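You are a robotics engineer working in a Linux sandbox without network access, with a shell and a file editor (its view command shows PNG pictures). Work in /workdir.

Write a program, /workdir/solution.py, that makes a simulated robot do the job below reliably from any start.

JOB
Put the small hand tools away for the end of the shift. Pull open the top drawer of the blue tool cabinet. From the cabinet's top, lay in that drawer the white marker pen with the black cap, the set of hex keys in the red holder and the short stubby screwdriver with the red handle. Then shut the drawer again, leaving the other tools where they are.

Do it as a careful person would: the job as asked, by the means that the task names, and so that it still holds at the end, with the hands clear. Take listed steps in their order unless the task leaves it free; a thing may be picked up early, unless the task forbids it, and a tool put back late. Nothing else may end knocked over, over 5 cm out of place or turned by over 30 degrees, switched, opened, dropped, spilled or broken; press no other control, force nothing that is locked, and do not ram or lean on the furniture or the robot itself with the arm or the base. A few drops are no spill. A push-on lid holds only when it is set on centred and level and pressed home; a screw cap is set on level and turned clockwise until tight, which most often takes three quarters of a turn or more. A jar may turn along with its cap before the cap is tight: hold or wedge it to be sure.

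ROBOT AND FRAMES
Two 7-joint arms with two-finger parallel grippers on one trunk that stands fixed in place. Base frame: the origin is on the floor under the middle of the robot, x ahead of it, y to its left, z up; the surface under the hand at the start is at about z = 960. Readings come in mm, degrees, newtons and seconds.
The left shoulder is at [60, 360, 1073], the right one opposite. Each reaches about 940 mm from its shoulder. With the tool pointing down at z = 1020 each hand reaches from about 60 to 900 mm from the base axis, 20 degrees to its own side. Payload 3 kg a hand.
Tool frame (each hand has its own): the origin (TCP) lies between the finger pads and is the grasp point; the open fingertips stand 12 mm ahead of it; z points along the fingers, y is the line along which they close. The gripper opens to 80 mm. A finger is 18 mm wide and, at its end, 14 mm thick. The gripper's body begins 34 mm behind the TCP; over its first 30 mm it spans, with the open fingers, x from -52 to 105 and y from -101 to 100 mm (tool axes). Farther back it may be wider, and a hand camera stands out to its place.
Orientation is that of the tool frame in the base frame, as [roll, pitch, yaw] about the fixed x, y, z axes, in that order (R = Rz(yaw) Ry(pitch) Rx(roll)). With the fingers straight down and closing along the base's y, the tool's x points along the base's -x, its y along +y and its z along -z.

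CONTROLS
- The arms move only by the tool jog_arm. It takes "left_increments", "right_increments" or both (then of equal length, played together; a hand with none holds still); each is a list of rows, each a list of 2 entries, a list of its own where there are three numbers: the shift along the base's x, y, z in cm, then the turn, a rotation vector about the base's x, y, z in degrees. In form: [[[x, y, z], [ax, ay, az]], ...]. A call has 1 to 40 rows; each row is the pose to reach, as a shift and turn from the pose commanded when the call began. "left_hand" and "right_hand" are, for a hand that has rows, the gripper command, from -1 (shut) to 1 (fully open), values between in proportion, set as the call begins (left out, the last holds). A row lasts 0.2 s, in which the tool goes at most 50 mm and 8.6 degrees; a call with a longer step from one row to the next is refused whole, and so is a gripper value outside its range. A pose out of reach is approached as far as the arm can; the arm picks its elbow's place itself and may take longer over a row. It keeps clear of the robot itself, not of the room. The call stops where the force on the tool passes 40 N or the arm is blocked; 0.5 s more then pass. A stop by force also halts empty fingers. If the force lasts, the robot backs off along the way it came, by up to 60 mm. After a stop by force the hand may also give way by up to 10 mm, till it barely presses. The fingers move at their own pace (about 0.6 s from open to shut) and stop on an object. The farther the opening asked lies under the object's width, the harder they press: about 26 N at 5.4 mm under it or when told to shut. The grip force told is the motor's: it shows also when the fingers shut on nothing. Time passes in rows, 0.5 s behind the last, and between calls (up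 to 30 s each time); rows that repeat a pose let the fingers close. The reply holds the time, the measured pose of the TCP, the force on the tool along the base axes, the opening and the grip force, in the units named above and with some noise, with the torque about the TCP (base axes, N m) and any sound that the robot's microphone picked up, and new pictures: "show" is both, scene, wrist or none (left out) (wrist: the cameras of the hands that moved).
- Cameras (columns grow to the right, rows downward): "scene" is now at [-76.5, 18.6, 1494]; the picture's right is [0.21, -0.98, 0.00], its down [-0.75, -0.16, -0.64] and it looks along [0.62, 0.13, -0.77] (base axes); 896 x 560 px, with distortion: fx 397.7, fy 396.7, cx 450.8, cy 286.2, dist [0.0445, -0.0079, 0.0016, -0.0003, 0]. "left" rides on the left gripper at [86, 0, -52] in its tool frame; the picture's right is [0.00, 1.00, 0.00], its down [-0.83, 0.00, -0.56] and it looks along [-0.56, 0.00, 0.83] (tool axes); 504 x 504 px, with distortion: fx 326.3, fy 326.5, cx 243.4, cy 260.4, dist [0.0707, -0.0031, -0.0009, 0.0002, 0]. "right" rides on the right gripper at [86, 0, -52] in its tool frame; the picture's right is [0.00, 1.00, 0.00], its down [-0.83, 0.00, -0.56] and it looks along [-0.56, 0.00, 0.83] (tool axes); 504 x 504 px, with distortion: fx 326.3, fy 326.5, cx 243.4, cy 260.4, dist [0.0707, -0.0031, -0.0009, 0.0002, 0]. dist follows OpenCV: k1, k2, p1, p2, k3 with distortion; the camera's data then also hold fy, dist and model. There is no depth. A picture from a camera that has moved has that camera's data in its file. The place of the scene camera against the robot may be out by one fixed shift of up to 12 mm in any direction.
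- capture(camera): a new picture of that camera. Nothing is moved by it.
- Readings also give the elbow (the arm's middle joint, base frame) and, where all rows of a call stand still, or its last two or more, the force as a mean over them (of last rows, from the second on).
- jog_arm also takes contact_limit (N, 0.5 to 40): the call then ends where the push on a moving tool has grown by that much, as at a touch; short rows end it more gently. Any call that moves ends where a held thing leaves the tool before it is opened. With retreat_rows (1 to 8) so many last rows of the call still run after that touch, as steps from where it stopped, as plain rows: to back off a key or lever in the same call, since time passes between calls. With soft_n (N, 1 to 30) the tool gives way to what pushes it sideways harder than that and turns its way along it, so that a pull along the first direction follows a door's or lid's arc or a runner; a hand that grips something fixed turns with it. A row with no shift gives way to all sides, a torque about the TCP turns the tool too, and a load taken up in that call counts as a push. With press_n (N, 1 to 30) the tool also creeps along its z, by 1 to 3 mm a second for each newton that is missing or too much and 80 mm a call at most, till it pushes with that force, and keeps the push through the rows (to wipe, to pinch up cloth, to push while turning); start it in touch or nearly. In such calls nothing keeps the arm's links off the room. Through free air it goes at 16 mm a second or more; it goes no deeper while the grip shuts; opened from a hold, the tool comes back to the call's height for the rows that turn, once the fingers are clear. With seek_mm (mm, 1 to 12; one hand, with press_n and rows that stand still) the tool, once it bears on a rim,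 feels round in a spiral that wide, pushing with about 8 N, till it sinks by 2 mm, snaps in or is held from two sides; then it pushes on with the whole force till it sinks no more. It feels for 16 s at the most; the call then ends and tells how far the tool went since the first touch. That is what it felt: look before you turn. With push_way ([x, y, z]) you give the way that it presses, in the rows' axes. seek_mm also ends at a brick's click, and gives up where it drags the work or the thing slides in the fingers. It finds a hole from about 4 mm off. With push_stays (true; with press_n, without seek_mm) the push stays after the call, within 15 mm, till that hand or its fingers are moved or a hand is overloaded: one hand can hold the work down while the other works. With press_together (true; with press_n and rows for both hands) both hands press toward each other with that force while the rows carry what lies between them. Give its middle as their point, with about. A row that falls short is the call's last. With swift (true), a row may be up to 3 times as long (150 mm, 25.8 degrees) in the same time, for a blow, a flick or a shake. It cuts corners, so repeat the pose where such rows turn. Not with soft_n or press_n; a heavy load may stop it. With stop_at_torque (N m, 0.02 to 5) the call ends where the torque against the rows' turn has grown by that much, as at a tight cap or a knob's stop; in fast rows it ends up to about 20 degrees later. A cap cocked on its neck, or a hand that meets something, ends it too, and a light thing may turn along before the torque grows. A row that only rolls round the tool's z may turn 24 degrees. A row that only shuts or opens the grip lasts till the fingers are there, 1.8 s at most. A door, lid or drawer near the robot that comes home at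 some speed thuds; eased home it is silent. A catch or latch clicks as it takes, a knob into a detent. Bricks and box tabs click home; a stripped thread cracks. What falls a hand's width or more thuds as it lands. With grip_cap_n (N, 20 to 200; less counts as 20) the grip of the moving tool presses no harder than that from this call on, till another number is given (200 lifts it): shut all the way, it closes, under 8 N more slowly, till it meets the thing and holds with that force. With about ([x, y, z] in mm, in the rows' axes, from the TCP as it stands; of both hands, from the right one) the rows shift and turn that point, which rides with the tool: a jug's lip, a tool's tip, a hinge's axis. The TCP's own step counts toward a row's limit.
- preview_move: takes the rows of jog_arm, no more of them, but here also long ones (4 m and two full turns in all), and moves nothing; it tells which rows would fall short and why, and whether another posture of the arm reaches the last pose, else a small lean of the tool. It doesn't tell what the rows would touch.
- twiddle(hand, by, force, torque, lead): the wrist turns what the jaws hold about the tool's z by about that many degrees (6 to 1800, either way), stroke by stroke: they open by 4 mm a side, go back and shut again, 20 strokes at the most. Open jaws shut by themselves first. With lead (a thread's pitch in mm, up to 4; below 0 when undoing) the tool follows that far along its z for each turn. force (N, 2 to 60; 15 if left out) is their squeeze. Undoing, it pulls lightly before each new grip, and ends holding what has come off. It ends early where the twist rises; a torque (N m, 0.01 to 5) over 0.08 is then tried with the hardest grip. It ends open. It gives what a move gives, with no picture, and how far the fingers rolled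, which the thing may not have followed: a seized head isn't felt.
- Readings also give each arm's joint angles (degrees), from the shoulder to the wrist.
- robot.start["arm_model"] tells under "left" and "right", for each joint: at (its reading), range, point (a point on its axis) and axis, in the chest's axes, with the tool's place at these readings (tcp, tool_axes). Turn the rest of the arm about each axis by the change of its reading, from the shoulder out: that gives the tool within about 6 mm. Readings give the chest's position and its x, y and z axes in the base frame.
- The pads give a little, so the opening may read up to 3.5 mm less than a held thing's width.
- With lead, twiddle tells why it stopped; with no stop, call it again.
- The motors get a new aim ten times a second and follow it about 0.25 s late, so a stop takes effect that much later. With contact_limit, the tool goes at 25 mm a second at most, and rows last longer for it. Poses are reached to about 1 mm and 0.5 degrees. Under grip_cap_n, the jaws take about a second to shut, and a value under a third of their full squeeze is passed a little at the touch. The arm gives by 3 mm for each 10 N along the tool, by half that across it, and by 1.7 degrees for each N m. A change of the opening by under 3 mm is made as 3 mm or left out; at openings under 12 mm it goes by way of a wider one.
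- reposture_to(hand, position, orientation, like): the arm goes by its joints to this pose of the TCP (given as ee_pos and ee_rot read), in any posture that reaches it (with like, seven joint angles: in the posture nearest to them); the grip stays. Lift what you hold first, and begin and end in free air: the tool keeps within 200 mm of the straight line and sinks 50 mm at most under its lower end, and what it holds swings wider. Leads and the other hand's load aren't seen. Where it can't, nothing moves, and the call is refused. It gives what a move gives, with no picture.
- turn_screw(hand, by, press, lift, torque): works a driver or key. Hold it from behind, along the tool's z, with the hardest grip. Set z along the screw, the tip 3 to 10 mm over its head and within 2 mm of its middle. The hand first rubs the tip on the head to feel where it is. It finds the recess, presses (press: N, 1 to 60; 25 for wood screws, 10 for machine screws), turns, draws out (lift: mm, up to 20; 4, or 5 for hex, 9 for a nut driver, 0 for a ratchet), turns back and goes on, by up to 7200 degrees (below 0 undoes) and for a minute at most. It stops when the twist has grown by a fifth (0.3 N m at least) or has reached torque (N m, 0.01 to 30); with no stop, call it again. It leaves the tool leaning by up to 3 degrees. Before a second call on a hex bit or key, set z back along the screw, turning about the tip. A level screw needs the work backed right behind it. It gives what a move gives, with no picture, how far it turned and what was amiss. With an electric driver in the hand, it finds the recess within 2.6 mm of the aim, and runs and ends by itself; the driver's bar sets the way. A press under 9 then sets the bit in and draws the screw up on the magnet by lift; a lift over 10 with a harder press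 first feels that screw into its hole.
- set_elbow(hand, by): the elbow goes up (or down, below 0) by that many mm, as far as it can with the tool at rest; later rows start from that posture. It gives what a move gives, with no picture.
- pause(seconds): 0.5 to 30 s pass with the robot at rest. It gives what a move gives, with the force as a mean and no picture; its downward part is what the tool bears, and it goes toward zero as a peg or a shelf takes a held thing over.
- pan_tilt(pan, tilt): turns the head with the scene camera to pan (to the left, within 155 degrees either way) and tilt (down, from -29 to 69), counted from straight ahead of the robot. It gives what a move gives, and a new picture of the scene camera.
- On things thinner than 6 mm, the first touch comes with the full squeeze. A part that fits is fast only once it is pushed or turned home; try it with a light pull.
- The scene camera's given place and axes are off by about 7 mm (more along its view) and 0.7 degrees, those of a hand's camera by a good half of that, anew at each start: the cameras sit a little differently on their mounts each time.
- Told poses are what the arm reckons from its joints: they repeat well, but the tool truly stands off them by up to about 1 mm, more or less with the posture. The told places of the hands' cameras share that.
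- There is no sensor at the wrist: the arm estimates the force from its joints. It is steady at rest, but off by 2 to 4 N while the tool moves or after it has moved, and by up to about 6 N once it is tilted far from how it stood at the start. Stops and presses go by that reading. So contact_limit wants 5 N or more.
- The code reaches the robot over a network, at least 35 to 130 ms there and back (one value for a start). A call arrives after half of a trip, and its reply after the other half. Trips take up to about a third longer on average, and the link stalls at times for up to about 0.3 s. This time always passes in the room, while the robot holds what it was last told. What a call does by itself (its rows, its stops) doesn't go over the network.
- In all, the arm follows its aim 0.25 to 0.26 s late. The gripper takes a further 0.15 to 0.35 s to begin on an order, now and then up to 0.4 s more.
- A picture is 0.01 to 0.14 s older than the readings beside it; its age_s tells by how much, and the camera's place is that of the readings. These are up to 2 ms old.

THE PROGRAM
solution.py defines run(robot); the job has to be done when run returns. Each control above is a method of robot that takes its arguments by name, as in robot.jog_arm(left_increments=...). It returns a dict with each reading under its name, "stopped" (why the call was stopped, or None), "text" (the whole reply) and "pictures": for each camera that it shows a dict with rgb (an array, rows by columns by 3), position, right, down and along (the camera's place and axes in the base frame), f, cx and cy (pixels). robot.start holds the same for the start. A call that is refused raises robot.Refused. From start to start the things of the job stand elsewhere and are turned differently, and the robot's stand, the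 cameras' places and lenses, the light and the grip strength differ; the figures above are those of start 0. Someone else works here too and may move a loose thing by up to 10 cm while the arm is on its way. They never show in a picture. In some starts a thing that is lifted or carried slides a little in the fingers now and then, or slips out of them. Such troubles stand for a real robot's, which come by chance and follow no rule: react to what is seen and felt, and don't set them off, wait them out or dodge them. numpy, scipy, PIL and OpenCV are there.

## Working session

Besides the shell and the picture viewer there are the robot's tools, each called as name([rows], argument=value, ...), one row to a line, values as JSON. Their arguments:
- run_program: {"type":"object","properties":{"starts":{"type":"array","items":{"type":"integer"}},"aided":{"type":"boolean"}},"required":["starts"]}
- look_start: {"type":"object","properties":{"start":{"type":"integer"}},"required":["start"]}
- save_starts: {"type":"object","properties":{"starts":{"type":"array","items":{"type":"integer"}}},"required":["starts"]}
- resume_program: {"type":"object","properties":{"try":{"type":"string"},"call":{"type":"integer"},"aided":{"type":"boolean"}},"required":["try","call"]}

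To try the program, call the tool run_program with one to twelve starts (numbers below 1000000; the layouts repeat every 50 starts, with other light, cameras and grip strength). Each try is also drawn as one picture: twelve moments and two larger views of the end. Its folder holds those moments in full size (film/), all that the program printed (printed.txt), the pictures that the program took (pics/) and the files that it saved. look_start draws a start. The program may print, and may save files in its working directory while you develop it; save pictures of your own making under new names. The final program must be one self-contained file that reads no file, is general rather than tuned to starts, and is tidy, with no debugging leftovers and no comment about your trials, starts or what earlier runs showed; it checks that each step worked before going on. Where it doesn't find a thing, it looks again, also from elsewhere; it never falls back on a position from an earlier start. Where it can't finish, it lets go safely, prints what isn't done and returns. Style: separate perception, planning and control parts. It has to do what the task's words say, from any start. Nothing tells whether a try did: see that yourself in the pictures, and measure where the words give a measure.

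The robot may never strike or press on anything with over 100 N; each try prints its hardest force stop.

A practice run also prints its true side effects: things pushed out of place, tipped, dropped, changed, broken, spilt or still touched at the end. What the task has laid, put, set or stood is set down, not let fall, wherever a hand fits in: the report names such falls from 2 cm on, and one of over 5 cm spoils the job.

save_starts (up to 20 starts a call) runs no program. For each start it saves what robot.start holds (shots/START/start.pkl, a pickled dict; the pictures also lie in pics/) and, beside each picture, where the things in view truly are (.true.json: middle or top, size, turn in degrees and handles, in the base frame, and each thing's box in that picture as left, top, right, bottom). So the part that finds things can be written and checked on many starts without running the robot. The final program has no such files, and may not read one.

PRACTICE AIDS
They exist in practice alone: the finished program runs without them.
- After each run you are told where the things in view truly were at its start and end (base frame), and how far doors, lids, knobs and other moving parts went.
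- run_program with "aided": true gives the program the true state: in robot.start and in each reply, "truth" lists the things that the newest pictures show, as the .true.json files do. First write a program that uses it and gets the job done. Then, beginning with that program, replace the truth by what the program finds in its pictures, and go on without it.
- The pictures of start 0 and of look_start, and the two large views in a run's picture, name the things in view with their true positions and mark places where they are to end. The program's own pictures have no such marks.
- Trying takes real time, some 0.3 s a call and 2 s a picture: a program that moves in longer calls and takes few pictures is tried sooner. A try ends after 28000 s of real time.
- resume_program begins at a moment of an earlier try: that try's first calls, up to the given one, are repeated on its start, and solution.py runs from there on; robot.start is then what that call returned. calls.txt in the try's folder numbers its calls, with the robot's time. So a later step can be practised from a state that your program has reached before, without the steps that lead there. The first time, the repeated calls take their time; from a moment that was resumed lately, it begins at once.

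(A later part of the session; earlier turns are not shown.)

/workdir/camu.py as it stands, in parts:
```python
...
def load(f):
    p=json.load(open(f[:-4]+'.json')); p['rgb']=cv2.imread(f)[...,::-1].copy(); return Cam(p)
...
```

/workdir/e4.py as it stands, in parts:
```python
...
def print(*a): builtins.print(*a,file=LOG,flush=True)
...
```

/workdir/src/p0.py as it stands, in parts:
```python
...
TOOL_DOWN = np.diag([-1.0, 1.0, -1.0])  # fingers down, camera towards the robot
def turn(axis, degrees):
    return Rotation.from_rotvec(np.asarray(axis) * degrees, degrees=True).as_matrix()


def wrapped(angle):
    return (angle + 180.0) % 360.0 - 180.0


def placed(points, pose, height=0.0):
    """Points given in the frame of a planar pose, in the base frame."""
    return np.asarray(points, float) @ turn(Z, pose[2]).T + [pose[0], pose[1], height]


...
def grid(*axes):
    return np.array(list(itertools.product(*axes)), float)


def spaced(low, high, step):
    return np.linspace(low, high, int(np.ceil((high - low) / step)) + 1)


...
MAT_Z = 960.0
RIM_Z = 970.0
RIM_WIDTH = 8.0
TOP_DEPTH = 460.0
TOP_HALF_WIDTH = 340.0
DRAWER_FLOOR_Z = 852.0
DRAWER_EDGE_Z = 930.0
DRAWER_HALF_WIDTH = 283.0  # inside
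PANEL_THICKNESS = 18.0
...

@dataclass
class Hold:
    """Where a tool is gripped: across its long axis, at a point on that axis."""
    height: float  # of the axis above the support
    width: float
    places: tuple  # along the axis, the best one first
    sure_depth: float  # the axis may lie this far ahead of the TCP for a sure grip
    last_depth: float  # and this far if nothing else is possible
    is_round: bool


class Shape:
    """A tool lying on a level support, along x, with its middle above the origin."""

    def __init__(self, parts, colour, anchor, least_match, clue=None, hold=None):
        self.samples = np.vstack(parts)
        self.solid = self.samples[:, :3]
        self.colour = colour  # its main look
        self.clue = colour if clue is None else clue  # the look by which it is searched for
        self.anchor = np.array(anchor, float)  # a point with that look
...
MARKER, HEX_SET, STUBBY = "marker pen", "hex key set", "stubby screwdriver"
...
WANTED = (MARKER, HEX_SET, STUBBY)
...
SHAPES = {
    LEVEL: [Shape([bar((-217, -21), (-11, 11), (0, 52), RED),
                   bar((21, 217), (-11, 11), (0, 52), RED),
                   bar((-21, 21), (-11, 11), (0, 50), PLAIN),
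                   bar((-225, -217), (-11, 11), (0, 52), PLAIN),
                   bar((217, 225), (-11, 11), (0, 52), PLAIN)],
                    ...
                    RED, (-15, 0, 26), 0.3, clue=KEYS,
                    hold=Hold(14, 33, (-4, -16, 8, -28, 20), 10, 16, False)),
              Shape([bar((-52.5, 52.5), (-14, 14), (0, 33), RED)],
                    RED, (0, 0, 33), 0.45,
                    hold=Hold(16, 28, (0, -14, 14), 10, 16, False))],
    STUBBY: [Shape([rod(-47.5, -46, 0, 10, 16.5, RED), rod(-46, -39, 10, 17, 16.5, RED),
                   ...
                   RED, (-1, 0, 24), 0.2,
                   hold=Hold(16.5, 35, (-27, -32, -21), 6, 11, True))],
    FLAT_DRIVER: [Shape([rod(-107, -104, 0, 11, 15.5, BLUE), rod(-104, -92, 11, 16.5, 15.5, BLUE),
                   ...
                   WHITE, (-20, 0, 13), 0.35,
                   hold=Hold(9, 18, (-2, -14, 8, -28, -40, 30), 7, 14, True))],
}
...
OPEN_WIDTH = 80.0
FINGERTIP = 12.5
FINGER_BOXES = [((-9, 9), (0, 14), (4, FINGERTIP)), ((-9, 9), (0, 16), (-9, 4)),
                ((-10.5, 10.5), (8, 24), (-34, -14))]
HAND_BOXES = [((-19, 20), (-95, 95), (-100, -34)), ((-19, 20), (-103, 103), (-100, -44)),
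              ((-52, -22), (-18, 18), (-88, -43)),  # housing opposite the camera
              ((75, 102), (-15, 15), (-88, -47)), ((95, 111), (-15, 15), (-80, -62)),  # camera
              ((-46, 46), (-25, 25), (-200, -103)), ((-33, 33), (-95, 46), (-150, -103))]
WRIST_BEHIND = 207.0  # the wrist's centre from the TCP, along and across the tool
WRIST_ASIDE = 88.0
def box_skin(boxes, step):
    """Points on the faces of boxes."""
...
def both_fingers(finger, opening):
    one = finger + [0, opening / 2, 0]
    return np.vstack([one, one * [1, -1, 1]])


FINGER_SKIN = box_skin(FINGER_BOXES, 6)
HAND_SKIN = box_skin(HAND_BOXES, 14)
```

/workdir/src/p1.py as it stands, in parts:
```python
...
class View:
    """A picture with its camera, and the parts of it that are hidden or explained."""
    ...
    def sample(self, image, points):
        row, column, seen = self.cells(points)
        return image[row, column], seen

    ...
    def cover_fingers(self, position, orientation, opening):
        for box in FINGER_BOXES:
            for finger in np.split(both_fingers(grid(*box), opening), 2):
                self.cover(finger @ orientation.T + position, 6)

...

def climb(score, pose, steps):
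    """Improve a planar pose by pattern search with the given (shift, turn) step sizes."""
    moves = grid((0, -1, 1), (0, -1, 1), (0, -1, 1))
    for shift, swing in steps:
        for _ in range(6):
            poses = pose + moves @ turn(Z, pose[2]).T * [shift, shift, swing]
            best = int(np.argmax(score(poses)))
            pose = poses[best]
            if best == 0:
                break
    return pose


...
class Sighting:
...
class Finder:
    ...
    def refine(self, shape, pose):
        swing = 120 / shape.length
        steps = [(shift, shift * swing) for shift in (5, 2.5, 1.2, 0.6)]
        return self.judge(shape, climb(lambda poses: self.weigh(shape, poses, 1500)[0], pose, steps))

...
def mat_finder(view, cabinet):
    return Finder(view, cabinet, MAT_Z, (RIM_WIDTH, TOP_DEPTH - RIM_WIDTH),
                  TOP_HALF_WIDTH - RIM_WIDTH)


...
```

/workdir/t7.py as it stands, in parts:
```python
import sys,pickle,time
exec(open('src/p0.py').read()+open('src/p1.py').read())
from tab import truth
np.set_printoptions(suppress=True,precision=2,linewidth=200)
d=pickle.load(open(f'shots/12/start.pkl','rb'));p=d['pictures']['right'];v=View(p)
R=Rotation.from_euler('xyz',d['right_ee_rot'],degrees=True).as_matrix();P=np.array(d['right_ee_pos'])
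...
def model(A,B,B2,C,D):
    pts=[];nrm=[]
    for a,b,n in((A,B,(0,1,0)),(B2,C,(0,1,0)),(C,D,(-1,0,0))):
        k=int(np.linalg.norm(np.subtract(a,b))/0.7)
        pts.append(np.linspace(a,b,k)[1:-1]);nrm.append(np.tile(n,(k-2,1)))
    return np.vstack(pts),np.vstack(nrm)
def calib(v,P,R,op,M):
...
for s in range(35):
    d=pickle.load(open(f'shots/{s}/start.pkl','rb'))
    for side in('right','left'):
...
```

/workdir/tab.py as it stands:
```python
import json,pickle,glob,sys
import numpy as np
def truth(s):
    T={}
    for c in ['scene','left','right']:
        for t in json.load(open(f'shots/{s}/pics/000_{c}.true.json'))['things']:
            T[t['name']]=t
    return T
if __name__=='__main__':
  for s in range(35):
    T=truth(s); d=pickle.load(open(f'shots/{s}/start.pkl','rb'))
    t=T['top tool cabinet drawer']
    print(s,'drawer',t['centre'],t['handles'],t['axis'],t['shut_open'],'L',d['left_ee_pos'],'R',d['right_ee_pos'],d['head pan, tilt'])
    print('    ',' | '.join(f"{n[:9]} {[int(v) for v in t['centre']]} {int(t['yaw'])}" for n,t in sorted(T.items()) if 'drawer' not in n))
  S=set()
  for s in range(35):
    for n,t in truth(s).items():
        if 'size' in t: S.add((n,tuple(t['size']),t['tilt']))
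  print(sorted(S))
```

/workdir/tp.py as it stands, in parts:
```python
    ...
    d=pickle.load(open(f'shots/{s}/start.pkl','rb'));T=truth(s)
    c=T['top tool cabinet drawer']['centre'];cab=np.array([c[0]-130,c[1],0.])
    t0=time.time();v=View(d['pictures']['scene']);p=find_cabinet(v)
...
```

```bash
cd /workdir; cat > t8.py <<'E'
exec(open('t7.py').read().split("M=model")[0].replace('print(n','(n'))
off=np.array([0.25,0,4.8])
for it in range(2):
  M=model(*[np.array(q)-off for q in((9,8.7,14.7),(9,8.9,0.1),(9,7.8,-.2),(-9,7.8,.3),(-9,0,.3))])
  out=[];E=[]
  for s in range(35):
    d=pickle.load(open(f'shots/{s}/start.pkl','rb'));T=truth(s)
    c=T['top tool cabinet drawer']['centre'];cab=np.array([c[0]-130,c[1],0.])
    for side in('right','left'):
        v=View(d['pictures'][side]);R=Rotation.from_euler('xyz',d[side+'_ee_rot'],degrees=True).as_matrix();P=np.array(d[side+'_ee_pos'])
        b,sc=calib(v,P,R,80,M);out.append([*b,sc])
        if sc<.35:print(s,side,b,sc)
        if it:
            v.cover_fingers(P,R,80);e=[]
            for k in(0,1):
                v.position=v.position+k*(R@b).astype(np.float32)
                F=mat_finder(v,cab);t=T[MARKER];tp=np.array([*t['centre'][:2],t['yaw']]);f=F.refine(SHAPES[MARKER][0],tp)
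                if f.seen>.95 and f.match>.6:e+=list(f.pose-tp)
            if len(e)==6:E.append(e)
  out=np.array(out);print(out.mean(0),np.median(out,0),out.std(0));off=off+np.median(out,0)[:3]*[1,0,1];print(off)
E=np.array(E);print(len(E),E.mean(0),E.std(0))
E
python t8.py
```

```text
7 left [7.9 9.7 7.8] 0.3077371
21 right [-5.   4.5  8.6] 0.2678913
[-0.86  0.14  0.72  0.46] [-0.65  0.35  0.3   0.47] [3.59 2.63 4.18 0.03]
[-0.4  0.   5.1]
7 left [8.6 9.7 7.5] 0.30696088
21 right [-7.3 -2.4 10. ] 0.24986313
[-0.23  0.03  0.45  0.46] [-0.05  0.15  0.    0.47] [3.67 2.59 4.24 0.04]
[-0.45  0.    5.1 ]
6 [-2.36 -0.46 -0.13 -1.76  0.2  -0.03] [2.54 2.04 0.29 2.41 0.96 0.34]
```

```bash
cd /workdir; python - <<'E'
s=open('src/p0.py').read()
s=s.replace('''WRIST_BEHIND = 207.0''','''# Where a finger's dark pad borders on its light body: two ends and the way to the light side.
PAD_EDGES = [((9.4, 8.7, 9.6), (9.4, 8.9, -5.0), Y), ((9.4, 7.8, -5.3), (-8.6, 7.8, -4.8), Y),
             ((-8.6, 7.8, -4.8), (-8.6, 0.0, -4.8), -X)]
WRIST_BEHIND = 207.0''')
open('src/p0.py','w').write(s)
s=open('src/p1.py').read()
s=s.replace('''def climb(score''','''def camera_offset(view, position, orientation, opening):
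    """How far a hand's camera sits off its told place (tool axes), judged by the finger pads.

    None if the pads' edges don't show clearly.
    """
    lines = [np.linspace(start, end, int(1.4 * np.linalg.norm(np.subtract(start, end))))[1:-1]
             for start, end, _ in PAD_EDGES]
    edge = np.vstack(lines)
    to_light = np.repeat([way for _, _, way in PAD_EDGES], [len(line) for line in lines], axis=0)
    shade = np.log(view.grey + 8)

    def score(shifts, bands):
        contrast = 0.0
        for band in bands:
            (light, light_seen), (dark, dark_seen) = (
                view.sample(shade, both_fingers(edge + way * to_light, opening) @ orientation.T
                            + position - shifts[:, None]) for way in (band, -band))
            contrast += (np.clip(light - dark, -0.3, 0.5) * (light_seen & dark_seen)).mean(axis=1)
        return contrast / len(bands)

    shifts = grid(spaced(-10, 10, 1.25), spaced(-10, 10, 1.25), spaced(-16, 16, 2)) @ view.axes
    shift = shifts[score(shifts, (1, 2)).argmax()]
    for step in (0.6, 0.25):
        shifts = shift + step * grid(range(-3, 4), range(-3, 4), range(-6, 7, 2)) @ view.axes
        scores = score(shifts, (0.3, 0.6))
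        shift = shifts[scores > scores.max() - 0.004].mean(axis=0)
    return shift @ orientation if scores.max() > 0.3 else None


def climb(score''')
open('src/p1.py','w').write(s)
E
cat > t8.py <<'E'
import sys,pickle,time
exec(open('src/p0.py').read()+open('src/p1.py').read())
from tab import truth
np.set_printoptions(suppress=True,precision=2,linewidth=200)
out=[];E=[]
for s in range(35):
    d=pickle.load(open(f'shots/{s}/start.pkl','rb'));T=truth(s)
    c=T['top tool cabinet drawer']['centre'];cab=np.array([c[0]-130,c[1],0.])
    for side in('right','left'):
        v=View(d['pictures'][side]);R=Rotation.from_euler('xyz',d[side+'_ee_rot'],degrees=True).as_matrix();P=np.array(d[side+'_ee_pos'])
        t0=time.time();b=camera_offset(v,P,R,80);dt=time.time()-t0
        if b is None:print(s,side,None);continue
        out.append(v.axes@(R@b))
        v.cover_fingers(P,R,80);e={}
        for k in(0,1):
            v.position=v.position+k*(R@b).astype(np.float32)
            F=mat_finder(v,cab)
            for n in(MARKER,HEX_SET):
              t=T[n];tp=np.array([*t['centre'][:2],t['yaw']]);f=F.refine(SHAPES[n][0],tp)
              if f.seen>.95 and f.match>.4:e.setdefault(n,[]).extend(f.pose-tp)
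        E+=[x for x in e.values() if len(x)==6]
out=np.array(out);print(out.mean(0),out.std(0),np.abs(out).max(0),dt)
E=np.array(E);print(len(E),E.mean(0),E.std(0))
E
python t8.py
```

```text
[ 0.02 -0.01  0.62] [2.36 2.64 5.06] [ 6.25  7.98 16.  ] 0.10574841499328613
56 [-2.18 -0.17  0.03 -1.77 -0.24 -0.1 ] [4.19 3.16 1.21 2.74 2.02 0.7 ]
```

```bash
cd /workdir; python - <<'E'
s=open('src/p0.py').read()
a=s.index('@dataclass\nclass Hold');b=s.index('class Shape:')
s=s[:a]+'''@dataclass
class Hold:
    """Where a tool is gripped: across its long axis, at a point on that axis."""
    height: float  # of the axis above the support
    width: float
    places: tuple  # along the axis, the best one first
    bites: tuple  # how far the pads reach past the axis, the best one first
    most_roll: float  # of the hand round the axis


'''+s[b:]
s=s.replace('Hold(14, 33, (-4, -16, 8, -28, 20), 10, 16, False)','Hold(14, 33, (-4, -16, 8, -28, 20), (7, 4, 1, -2), 16)')
s=s.replace('Hold(16, 28, (0, -14, 14), 10, 16, False)','Hold(16, 28, (0, -14, 14), (8, 4, 1, -2), 16)')
s=s.replace('Hold(16.5, 35, (-27, -32, -21), 6, 11, True)','Hold(16.5, 35, (-27, -32, -21), (10, 7.5, 5, 3), 32)')
s=s.replace('Hold(9, 18, (-2, -14, 8, -28, -40, 30), 7, 14, True)','Hold(9, 18, (-2, -14, 8, -28, 30, -42), (5.5, 4, 2.5, 1), 16)')
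s=s.replace('''FINGERTIP = 12.5
''','''FINGERTIP = 12.5
PAD_CORNER = np.array([7.0, 0.0, 11.0])
''')
open('src/p0.py','w').write(s)
E
cat > src/p2.py <<'E'
# ======================================================================================
# Planning
# ======================================================================================

LONGEST_REACH = 708.0  # from the shoulder to the wrist's centre
SHORTEST_REACH = 300.0
TWIST_RANGE = (-105.0, 195.0)  # of the right hand against its arm's plane; the left is mirrored
TRAVEL_Z = MAT_Z + 72  # the hand and its load pass above this, clear of the tallest tool
MARGIN_COSTS = {8: 0.0, 5: 0.8, 3: 2.0, 2: 3.5}  # sideways clearance of the fingers
HAND_MARGIN = 8


def hand_frame(yaw, pitch=0.0, roll=0.0):
    """Fingers down and the camera behind, for a heading; pitch lifts the camera."""
    return turn(Z, yaw) @ turn(X, roll) @ turn(Y, pitch) @ TOOL_DOWN


def angle_between(one, other):
    return np.degrees(np.arccos(np.clip((np.sum(one * other) - 1) / 2, -1, 1)))


def lean_and_heading(orientation):
    """A hand's orientation as a heading with the fingers down, then a lean (rotation vector)."""
    axis = np.cross(-Z, orientation[:, 2])
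    angle = np.degrees(np.arctan2(np.linalg.norm(axis), -orientation[2, 2]))
    lean = axis / (np.linalg.norm(axis) + 1e-9) * angle
    upright = turn(lean, -1) @ orientation
    return lean, np.degrees(np.arctan2(-upright[1, 0], -upright[0, 0]))


class Reach:
    """Which poses one arm can take, by the distance of its wrist and the twist of its hand."""

    def __init__(self, side, shoulder):
        self.side = side
        self.shoulder = np.asarray(shoulder, float)
        self.sign = 1 if side == "right" else -1

    def stretch(self, position, orientation):
        fingers = orientation[:, 2]
        offset = position - WRIST_BEHIND * fingers - self.shoulder
        along = offset @ fingers
        across = np.linalg.norm(offset - np.multiply.outer(along, fingers), axis=-1)
        return np.hypot(along, across - WRIST_ASIDE)

    def heading(self, position, orientation):
        """The hand's heading, wound the way the last joint has to take, and its twist."""
        wrist = position - WRIST_BEHIND * orientation[:, 2] - self.shoulder
        plane = np.degrees(np.arctan2(wrist[1], wrist[0]))
        middle = np.mean(TWIST_RANGE)
        twist = wrapped(self.sign * (lean_and_heading(orientation)[1] - plane) - middle) + middle
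        return plane + self.sign * twist, twist

    def cost(self, positions, orientation):
        """What speaks against going to each of some neighbouring positions from above."""
        _, twist = self.heading(positions[0], orientation)
        if not TWIST_RANGE[0] < twist < TWIST_RANGE[1]:
            return np.full(len(positions), np.inf)
        longest = self.stretch(above(positions, orientation), orientation)
        shortest = self.stretch(positions, orientation)
        cost = (0.06 * np.maximum(longest - LONGEST_REACH + 25, 0) + 0.002 * longest
                + 0.01 * np.maximum(SHORTEST_REACH + 80 - shortest, 0) + 0.003 * abs(twist)
                + 0.04 * max(abs(twist - np.mean(TWIST_RANGE)) - 130, 0))
        return np.where((longest > LONGEST_REACH) | (shortest < SHORTEST_REACH), np.inf, cost)

    def pulled_in(self, position, orientation):
        """The position, moved level towards the shoulder until it is within easy reach."""
        position = np.array(position, float)
        inward = (self.shoulder - position) * [1, 1, 0]
        for share in np.linspace(0, 0.5, 101):
            if self.stretch(position + share * inward, orientation) < LONGEST_REACH - 10:
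                break
        return position + share * inward

    def path(self, start, end, step):
        """Poses from one pose to another on a straight line, eased at both ends."""
        leans = [lean_and_heading(orientation)[0] for _, orientation in (start, end)]
        headings = [self.heading(*pose)[0] for pose in (start, end)]
        swing = abs(headings[1] - headings[0]) + np.linalg.norm(leans[1] - leans[0])
        return [(start[0] + share * (end[0] - start[0]),
                 turn(leans[0] + share * (leans[1] - leans[0]), 1)
                 @ hand_frame(headings[0] + share * (headings[1] - headings[0])))
                for share in eased(max(np.linalg.norm(end[0] - start[0]) / step, swing / 7.5))]


def eased(steps):
    """Shares of a way, none longer than 1 / steps, the first and last ones shorter."""
    speeds = np.r_[0.3, 0.7, np.ones(int(np.ceil(max(steps - 2, 0)))), 0.7, 0.3]
    return np.cumsum(speeds) / speeds.sum()


def above(position, orientation, load=None):
    """The point over a position at which the open hand and its load are at travel height."""
    parts = [HAND_CORNERS] + ([] if load is None else [load])
    lowest = (np.vstack(parts) @ orientation[2]).min()
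    return position * [1, 1, 0] + (TRAVEL_Z - lowest) * Z


class Terrain:
    """A height map round a spot, one cell to the millimetre."""
    RADIUS = 300

    def __init__(self, scene, middle, without=None):
        self.corner = np.asarray(middle[:2]) - self.RADIUS
        cells = np.indices((2 * self.RADIUS, 2 * self.RADIUS)).transpose(1, 2, 0) + 0.5
        local = (cells + self.corner - scene.cabinet[:2]) @ turn(Z, scene.cabinet[2])[:2, :2]
        x, y = local[..., 0], np.abs(local[..., 1])
        on_top = (x > 0) & (x < TOP_DEPTH) & (y < TOP_HALF_WIDTH)
        on_mat = (x > RIM_WIDTH) & (x < TOP_DEPTH - RIM_WIDTH) & (y < TOP_HALF_WIDTH - RIM_WIDTH)
        in_drawer = (x < 0) & (x > PANEL_THICKNESS - scene.opening) & (y < DRAWER_HALF_WIDTH)
        self.heights = np.select([on_mat, on_top, in_drawer], [MAT_Z, RIM_Z, DRAWER_FLOOR_Z],
                                 DRAWER_EDGE_Z).astype(np.float32)
        for name, thing in scene.things.items():
            if name != without:
                points = placed(thing.shape.solid, thing.pose, thing.support)
                np.maximum.at(self.heights, self.cells(points), points[:, 2] + 2)
        self.widened = {}

    def cells(self, points):
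        cells = np.clip((points[..., :2] - self.corner).astype(np.intp), 0, 2 * self.RADIUS - 1)
        return cells[..., 0], cells[..., 1]

    def clearance(self, points, positions, margin):
        """For each position, how far points that are carried there stay above everything."""
        if margin not in self.widened:
            disc = cv2.getStructuringElement(cv2.MORPH_ELLIPSE, (2 * margin + 1, 2 * margin + 1))
            self.widened[margin] = cv2.dilate(self.heights, disc)
        there = positions[:, None] + points
        return (there[..., 2] - self.widened[margin][self.cells(there)]).min(axis=1)


@dataclass
class HandPose:
    side: str
    position: np.ndarray
    orientation: np.ndarray
    opening: float
    cost: float


def reluctance(side, orientation, present, failed):
    """A cost for changing an earlier plan, and a higher one for repeating a failed one."""
    cost = 0.0
    if present is not None:
        cost += 1.5 if side != present.side else 0.012 * angle_between(orientation, present.orientation)
    for pose in failed:
        if pose.side == side:
            cost += 3 * max(1 - angle_between(orientation, pose.orientation) / 30, 0)
    return cost


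def plan_grasp(scene, name, reaches, present=None, failed=()):
    """The best pose to lower an open hand to, straight down, to grip a tool; or None."""
    thing = scene.things[name]
    hold = thing.shape.hold
    everything, others = Terrain(scene, thing.pose), Terrain(scene, thing.pose, without=name)
    axis = turn(Z, thing.pose[2])[:, 0]
    choices = grid(range(len(hold.places)), range(len(hold.bites)))
    spots = placed([[hold.places[int(place)], 0, hold.height] for place, _ in choices],
                   thing.pose, thing.support)
    bites = np.array([hold.bites[int(bite)] for _, bite in choices])
    grip_costs = 0.35 * choices[:, 0] + 0.6 * choices[:, 1] ** 2

    attitudes = [(0.04 * abs(pitch - 14) + 0.09 * abs(roll) + 0.12 * abs(skew), way, skew, pitch, roll)
                 for way in (0, 180) for skew in (0, -12, 12, -24, 24, -36, 36)
                 for pitch in range(-14, 43, 7)
                 for roll in range(-hold.most_roll, hold.most_roll + 1, hold.most_roll // 4)]
    best = None
    for attitude_cost, way, skew, pitch, roll in sorted(attitudes):
        bound = np.inf if best is None else best.cost
        if attitude_cost >= bound:
            break
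        orientation = hand_frame(thing.pose[2] + way + skew, pitch, roll)
        forward = np.cross(axis, orientation[:, 1])
        forward *= np.sign(forward @ orientation[:, 2]) / np.linalg.norm(forward)
        positions = spots - np.outer(np.abs(forward @ orientation) @ PAD_CORNER - bites, forward)
        side_costs = np.array([reach.cost(positions, orientation)
                               + reluctance(reach.side, orientation, present, failed)
                               for reach in reaches])
        costs = attitude_cost + grip_costs + side_costs.min(axis=0)
        open_to = np.nonzero(costs < bound)[0]
        if len(open_to):
            shut = both_fingers(FINGER_SKIN, hold.width) @ orientation.T
            open_to = open_to[others.clearance(shut, positions[open_to], 1) > 0.3]
        if len(open_to):
            hand = HAND_SKIN @ orientation.T
            open_to = open_to[everything.clearance(hand, positions[open_to], HAND_MARGIN) > 4]
        if not len(open_to):
            continue
        for gap in (14, 19, 10, 7, 4.5, 3):
            opening = min(hold.width + 2 * gap, OPEN_WIDTH)
            fingers = both_fingers(FINGER_SKIN, opening) @ orientation.T
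            for margin, margin_cost in MARGIN_COSTS.items():
                fits = open_to[everything.clearance(fingers, positions[open_to], margin) > 0.3]
                if len(fits):
                    pick = fits[costs[fits].argmin()]
                    if best is None or costs[pick] + margin_cost < best.cost:
                        best = HandPose(reaches[side_costs[:, pick].argmin()].side, positions[pick],
                                        orientation, opening, costs[pick] + margin_cost)
    return best


@dataclass
class Load:
    """A gripped tool in the hand's frame; shutting has squared it up between the pads."""
    shape: Shape
    origin: np.ndarray
    axes: np.ndarray

    @classmethod
    def gripped(cls, thing, position, orientation):
        hold = thing.shape.hold
        along = turn(Z, thing.pose[2])[:, 0] @ orientation
        middle = (placed([[0, 0, hold.height]], thing.pose, thing.support)[0] - position) @ orientation
        squared = along * [1, 0, 1] / np.hypot(along[0], along[2])
        held_at = -middle @ along
        up = np.cross(squared, Y) * -np.sign(squared[0])
        origin = (middle + held_at * along) * [1, 0, 1] - held_at * squared - hold.height * up
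        return cls(thing.shape, origin, np.array([squared, np.cross(up, squared), up]).T)

    def outline(self):
        return np.vstack([self.shape.outline, self.shape.outline * [1, 1, 0]]) @ self.axes.T + self.origin

    @property
    def level_pitch(self):
        """The pitch of the hand at which the tool is level."""
        return np.degrees(np.arctan2(self.axes[0, 2], -self.axes[2, 2]))

    def lying(self, position, orientation, support):
        """Where the tool lies after it is set down with the hand in that pose."""
        along = orientation @ self.axes[:, 0]
        middle = position + orientation @ (self.origin + self.shape.hold.height * self.axes[:, 2])
        return Sighting(self.shape, np.array([*middle[:2], np.degrees(np.arctan2(along[1], along[0]))]),
                        support)


def plan_laying(scene, load, reach, failed=()):
    """The best pose at which a gripped tool lies on a free part of the drawer's floor; or None."""
    middle = placed([[-scene.opening / 2, 0, 0]], scene.cabinet)[0]
    terrain = Terrain(scene, middle)
    opening = min(load.shape.hold.width + 16, OPEN_WIDTH)
    slots = grid(np.arange(70 - scene.opening, -60, 6), np.arange(-170, 171, 17), [0])
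    best = None
    for pitch, way in itertools.product(load.level_pitch + np.array([0, -7, 7, -14, 14, -21, 21]), (0, 180)):
        orientation = hand_frame(scene.cabinet[2] + way, pitch)
        height = DRAWER_FLOOR_Z - (load.origin - load.axes[:, 0] * (load.origin @ load.axes[:, 0])) @ orientation[2]
        positions = placed(slots, scene.cabinet, height)
        costs = (0.15 * abs(pitch - load.level_pitch) + way / 90 + 0.004 * np.abs(slots[:, 1])
                 + np.concatenate([reach.cost(position[None], orientation) for position in positions]))
        for pose in failed:
            costs += 4 * (np.abs(positions[:, 1] - pose.position[1]) < 45)
        flat = load.outline() @ orientation.T * [1, 1, 0] + (DRAWER_FLOOR_Z + 1 - height) * Z
        lower = np.vstack([flat[::3], both_fingers(FINGER_SKIN, opening) @ orientation.T + 8 * Z])
        hand = HAND_SKIN @ orientation.T
        for margin, margin_cost in ((22, 0.0), (14, 0.7), (8, 2.0)):
            open_to = np.nonzero(costs + margin_cost < (np.inf if best is None else best.cost))[0]
            if len(open_to):
                open_to = open_to[terrain.clearance(lower, positions[open_to], margin) > 0]
            if len(open_to):
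                open_to = open_to[terrain.clearance(hand, positions[open_to], margin) > 4]
            if len(open_to):
                pick = open_to[costs[open_to].argmin()]
                best = HandPose(reach.side, positions[pick], orientation, opening, costs[pick] + margin_cost)
    return best


E
python - <<'E'
s=open('/workdir/src/p0.py').read()
s=s.replace('''HAND_SKIN = box_skin(HAND_BOXES, 14)
''','''HAND_SKIN = box_skin(HAND_BOXES, 14)
HAND_CORNERS = np.vstack([box_skin(HAND_BOXES, 1000),
                          both_fingers(box_skin(FINGER_BOXES, 1000), OPEN_WIDTH)])

''')
open('/workdir/src/p0.py','w').write(s)
E
cat > tg.py <<'E'
import sys,time,types
exec(open('src/p0.py').read()+open('src/p1.py').read()+open('src/p2.py').read())
from tab import *
RE=[Reach('right',(60,-360,1073)),Reach('left',(60,360,1073))]
def scene_of(s):
    T=truth(s);c=T['top tool cabinet drawer']['centre']
    return types.SimpleNamespace(cabinet=np.array([c[0]-130,c[1],0.]),opening=min(250,c[0]-163-150),things={n:Sighting(SHAPES[n][0],np.array([*T[n]['centre'][:2],T[n]['yaw']],float),MAT_Z) for n in SHAPES})
def desc(g,t):
    if g is None:return 'NONE'
    M=turn(Z,-t.pose[2])@g.orientation@TOOL_DOWN.T
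    p,r,y=Rotation.from_matrix(M).as_euler('yxz',degrees=True)
    return f"{g.side[0]} c{g.cost:.1f} p{p:.0f} r{r:.0f} k{(y+90)%180-90:.0f} o{(g.opening-t.shape.hold.width)/2:.0f}"
if __name__=='__main__':
  tm=0
  for s in range(int(sys.argv[1]),int(sys.argv[2])):
    sc=scene_of(s);o=[]
    for n in WANTED:
        t0=time.time();g=plan_grasp(sc,n,RE);t=sc.things.pop(n);d=desc(g,t)
        if g:
            L=Load.gripped(t,g.position,g.orientation);l=plan_laying(sc,L,RE[g.side=='left'])
            if l is None:d+=' NOLAY'
            else:
                sc.things[n]=L.lying(l.position,l.orientation,DRAWER_FLOOR_Z);d+=f" L{l.cost:.1f}"
        tm=max(tm,time.time()-t0);o.append(d)
    print(s,' | '.join(o))
  print(tm)
E
python tg.py 0 35
```

```text
0 r c1.1 p14 r0 k0 o10 L1.0 | r c3.5 p28 r0 k0 o14 L1.4 | r c1.9 p0 r0 k0 o14 L1.5
1 l c3.1 p7 r0 k0 o14 L1.1 | r c1.3 p14 r0 k0 o14 L1.3 | r c3.1 p-7 r0 k0 o14 L2.5
2 r c1.5 p14 r0 k0 o14 L1.1 | r c3.0 p-14 r-4 k0 o14 L1.5 | r c6.6 p28 r0 k-24 o14 L1.3
3 r c1.1 p14 r0 k0 o14 L1.1 | r c1.4 p14 r0 k0 o14 L1.3 | r c1.8 p14 r0 k0 o10 L1.6
4 r c1.1 p14 r0 k0 o14 L1.0 | r c1.6 p21 r0 k0 o14 L1.5 | r c1.7 p14 r0 k0 o14 L1.5
5 r c1.1 p14 r0 k0 o14 L1.1 | r c1.5 p14 r0 k0 o14 L1.5 | r c1.4 p14 r0 k0 o14 L2.1
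6 r c1.1 p14 r0 k0 o14 L1.1 | r c1.7 p14 r0 k0 o14 L1.3 | r c2.9 p28 r0 k0 o14 L1.6
7 r c14.0 p0 r-12 k0 o4 L1.1 | r c2.2 p21 r0 k0 o14 L1.3 | r c1.4 p14 r0 k0 o14 L1.6
8 r c1.0 p14 r0 k0 o14 L1.1 | r c1.3 p14 r0 k0 o14 L1.5 | l c4.0 p-14 r-8 k0 o14 L5.5
9 r c1.2 p14 r0 k0 o14 L1.2 | l c1.9 p14 r0 k0 o14 L1.3 | r c4.9 p-14 r-8 k0 o14 L1.5
10 r c1.1 p14 r0 k0 o14 L1.1 | l c7.2 p35 r0 k24 o19 L1.4 | r c3.3 p-14 r0 k0 o14 L1.5
11 r c0.9 p14 r0 k0 o14 L1.1 | r c1.3 p14 r0 k0 o14 L1.5 | l c2.2 p28 r0 k0 o14 L1.4
12 r c8.9 p-0 r12 k0 o7 L3.3 | r c1.7 p14 r0 k0 o14 L1.3 | l c2.1 p21 r0 k0 o14 L3.7
13 r c1.1 p14 r0 k0 o14 L1.2 | r c1.4 p14 r0 k0 o14 L1.3 | r c2.2 p-7 r0 k0 o14 L4.8
14 r c1.1 p14 r0 k0 o14 L1.1 | r c1.7 p7 r0 k0 o14 L1.4 | l c6.2 p28 r0 k24 o14 L1.6
15 l c4.0 p21 r4 k0 o14 L1.0 | r c1.7 p14 r0 k0 o14 L1.3 | l c1.8 p14 r0 k0 o14 L1.8
16 r c1.3 p14 r0 k0 o14 L1.0 | r c1.6 p14 r0 k0 o14 L1.3 | l c2.7 p35 r0 k0 o14 L2.0
17 r c11.3 p0 r-12 k0 o7 L2.8 | r c2.1 p0 r0 k0 o14 L1.5 | NONE
18 r c1.0 p14 r0 k0 o14 L1.1 | r c1.4 p14 r0 k0 o14 L1.5 | l c1.9 p14 r0 k0 o14 L2.0
19 r c1.3 p14 r0 k0 o14 L1.0 | r c1.5 p14 r0 k0 o14 L1.3 | r c2.8 p14 r-8 k0 o14 L1.5
20 r c2.3 p14 r0 k0 o7 L1.0 | r c1.7 p14 r0 k0 o14 L1.3 | l c8.8 p42 r0 k36 o19 L1.3
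21 r c1.2 p14 r0 k0 o10 L1.2 | r c1.4 p14 r0 k0 o14 L1.4 | r c12.3 p42 r-8 k-36 o19 L2.8
22 r c1.9 p14 r0 k0 o7 L1.0 | r c1.2 p14 r0 k0 o14 L1.5 | r c1.8 p14 r0 k0 o14 L1.6
23 r c3.8 p0 r0 k0 o7 L1.1 | r c1.3 p14 r0 k0 o14 L1.3 | r c2.1 p7 r0 k0 o14 L1.6
24 r c1.1 p14 r0 k0 o14 L1.0 | r c5.7 p14 r-0 k24 o19 L1.5 | r c2.7 p21 r0 k0 o14 L1.5
25 r c1.2 p14 r0 k0 o14 L1.1 | r c2.0 p0 r0 k0 o14 L3.2 | l c4.1 p14 r8 k0 o10 L1.4
26 r c1.3 p14 r0 k0 o14 L1.2 | r c1.7 p14 r0 k0 o10 L1.3 | r c4.4 p35 r8 k0 o14 L2.3
27 r c1.3 p14 r0 k0 o14 L1.1 | r c1.8 p14 r0 k0 o14 L1.3 | r c8.2 p42 r8 k12 o10 L3.5
28 r c1.1 p14 r0 k0 o14 L1.1 | r c4.5 p28 r8 k0 o14 L2.0 | l c2.6 p-14 r0 k0 o14 L5.6
29 l c1.7 p7 r0 k0 o14 L1.1 | r c2.7 p-14 r0 k0 o14 L1.3 | r c8.0 p35 r0 k-36 o19 L1.4
30 r c1.1 p14 r0 k0 o14 L1.0 | r c5.1 p0 r4 k0 o7 L1.4 | r c5.5 p28 r8 k0 o14 L1.4
31 r c9.5 p0 r8 k0 o19 L1.0 | r c1.4 p14 r0 k0 o14 L1.5 | r c3.3 p14 r8 k0 o14 L1.6
32 r c1.2 p14 r0 k0 o14 L1.1 | r c3.4 p14 r8 k0 o14 L1.3 | l c5.3 p35 r8 k0 o14 L1.6
33 r c1.1 p14 r0 k0 o10 L1.0 | r c1.9 p7 r-4 k0 o14 L1.5 | r c14.1 p42 r16 k-12 o7 L1.2
34 r c10.5 p-0 r-12 k0 o4 L1.9 | r c1.6 p14 r0 k0 o14 L1.4 | r c9.0 p35 r0 k-36 o14 L1.6
1.4174823760986328
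```

```bash
cd /workdir; cat > td.py <<'E'
import sys
sys.argv+=[]
exec(open('tg.py').read().split("if __name__")[0])
def draw(sc,plans=(),title='',k=.55):
    im=np.full((int(520*k),int(740*k),3),60,np.uint8)
    def px(p): return np.c_[(sc.cabinet[1]+370-p[:,1])*k,(sc.cabinet[0]+490-p[:,0])*k].astype(np.int32)
    for i in(0,8):cv2.polylines(im,[px(placed([[i,-340+i,0],[i,340-i,0],[460-i,340-i,0],[460-i,-340+i,0]],sc.cabinet))],True,(255,120,0))
    col={LEVEL:(0,0,200),BRUSH:(60,140,200),HEX_SET:(0,0,255),STUBBY:(150,100,255),FLAT_DRIVER:(255,100,100),MARKER:(255,255,255)}
    for n,t in sc.things.items():
        for u,v in px(placed(t.shape.solid[::2],t.pose)):
            if 0<=v<im.shape[0] and 0<=u<im.shape[1]:im[v,u]=col[n]
    for g in plans:
        if g:
            for f in np.split(both_fingers(grid(*FINGER_BOXES[0]),g.opening),2):cv2.polylines(im,[cv2.convexHull(px(f@g.orientation.T+g.position))],True,(0,255,0))
    for sh in((60,-360,0),(60,360,0)):cv2.circle(im,tuple(int(v) for v in px(np.array([sh],float))[0]),int(770*k),(0,160,160))
    cv2.putText(im,title,(5,14),0,.5,(0,255,255));return im
if __name__=='__main__':
  ims=[]
  for s in map(int,sys.argv[1:]):
    sc=scene_of(s);ims.append(draw(sc,[plan_grasp(sc,n,RE) for n in WANTED],str(s)))
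  cv2.imwrite('v/b.png',np.vstack([np.hstack(ims[i:i+3]) for i in range(0,len(ims),3)]))
E
python td.py 7 12 17 31 34 33 21 20 27
```

```text
(no output)
```

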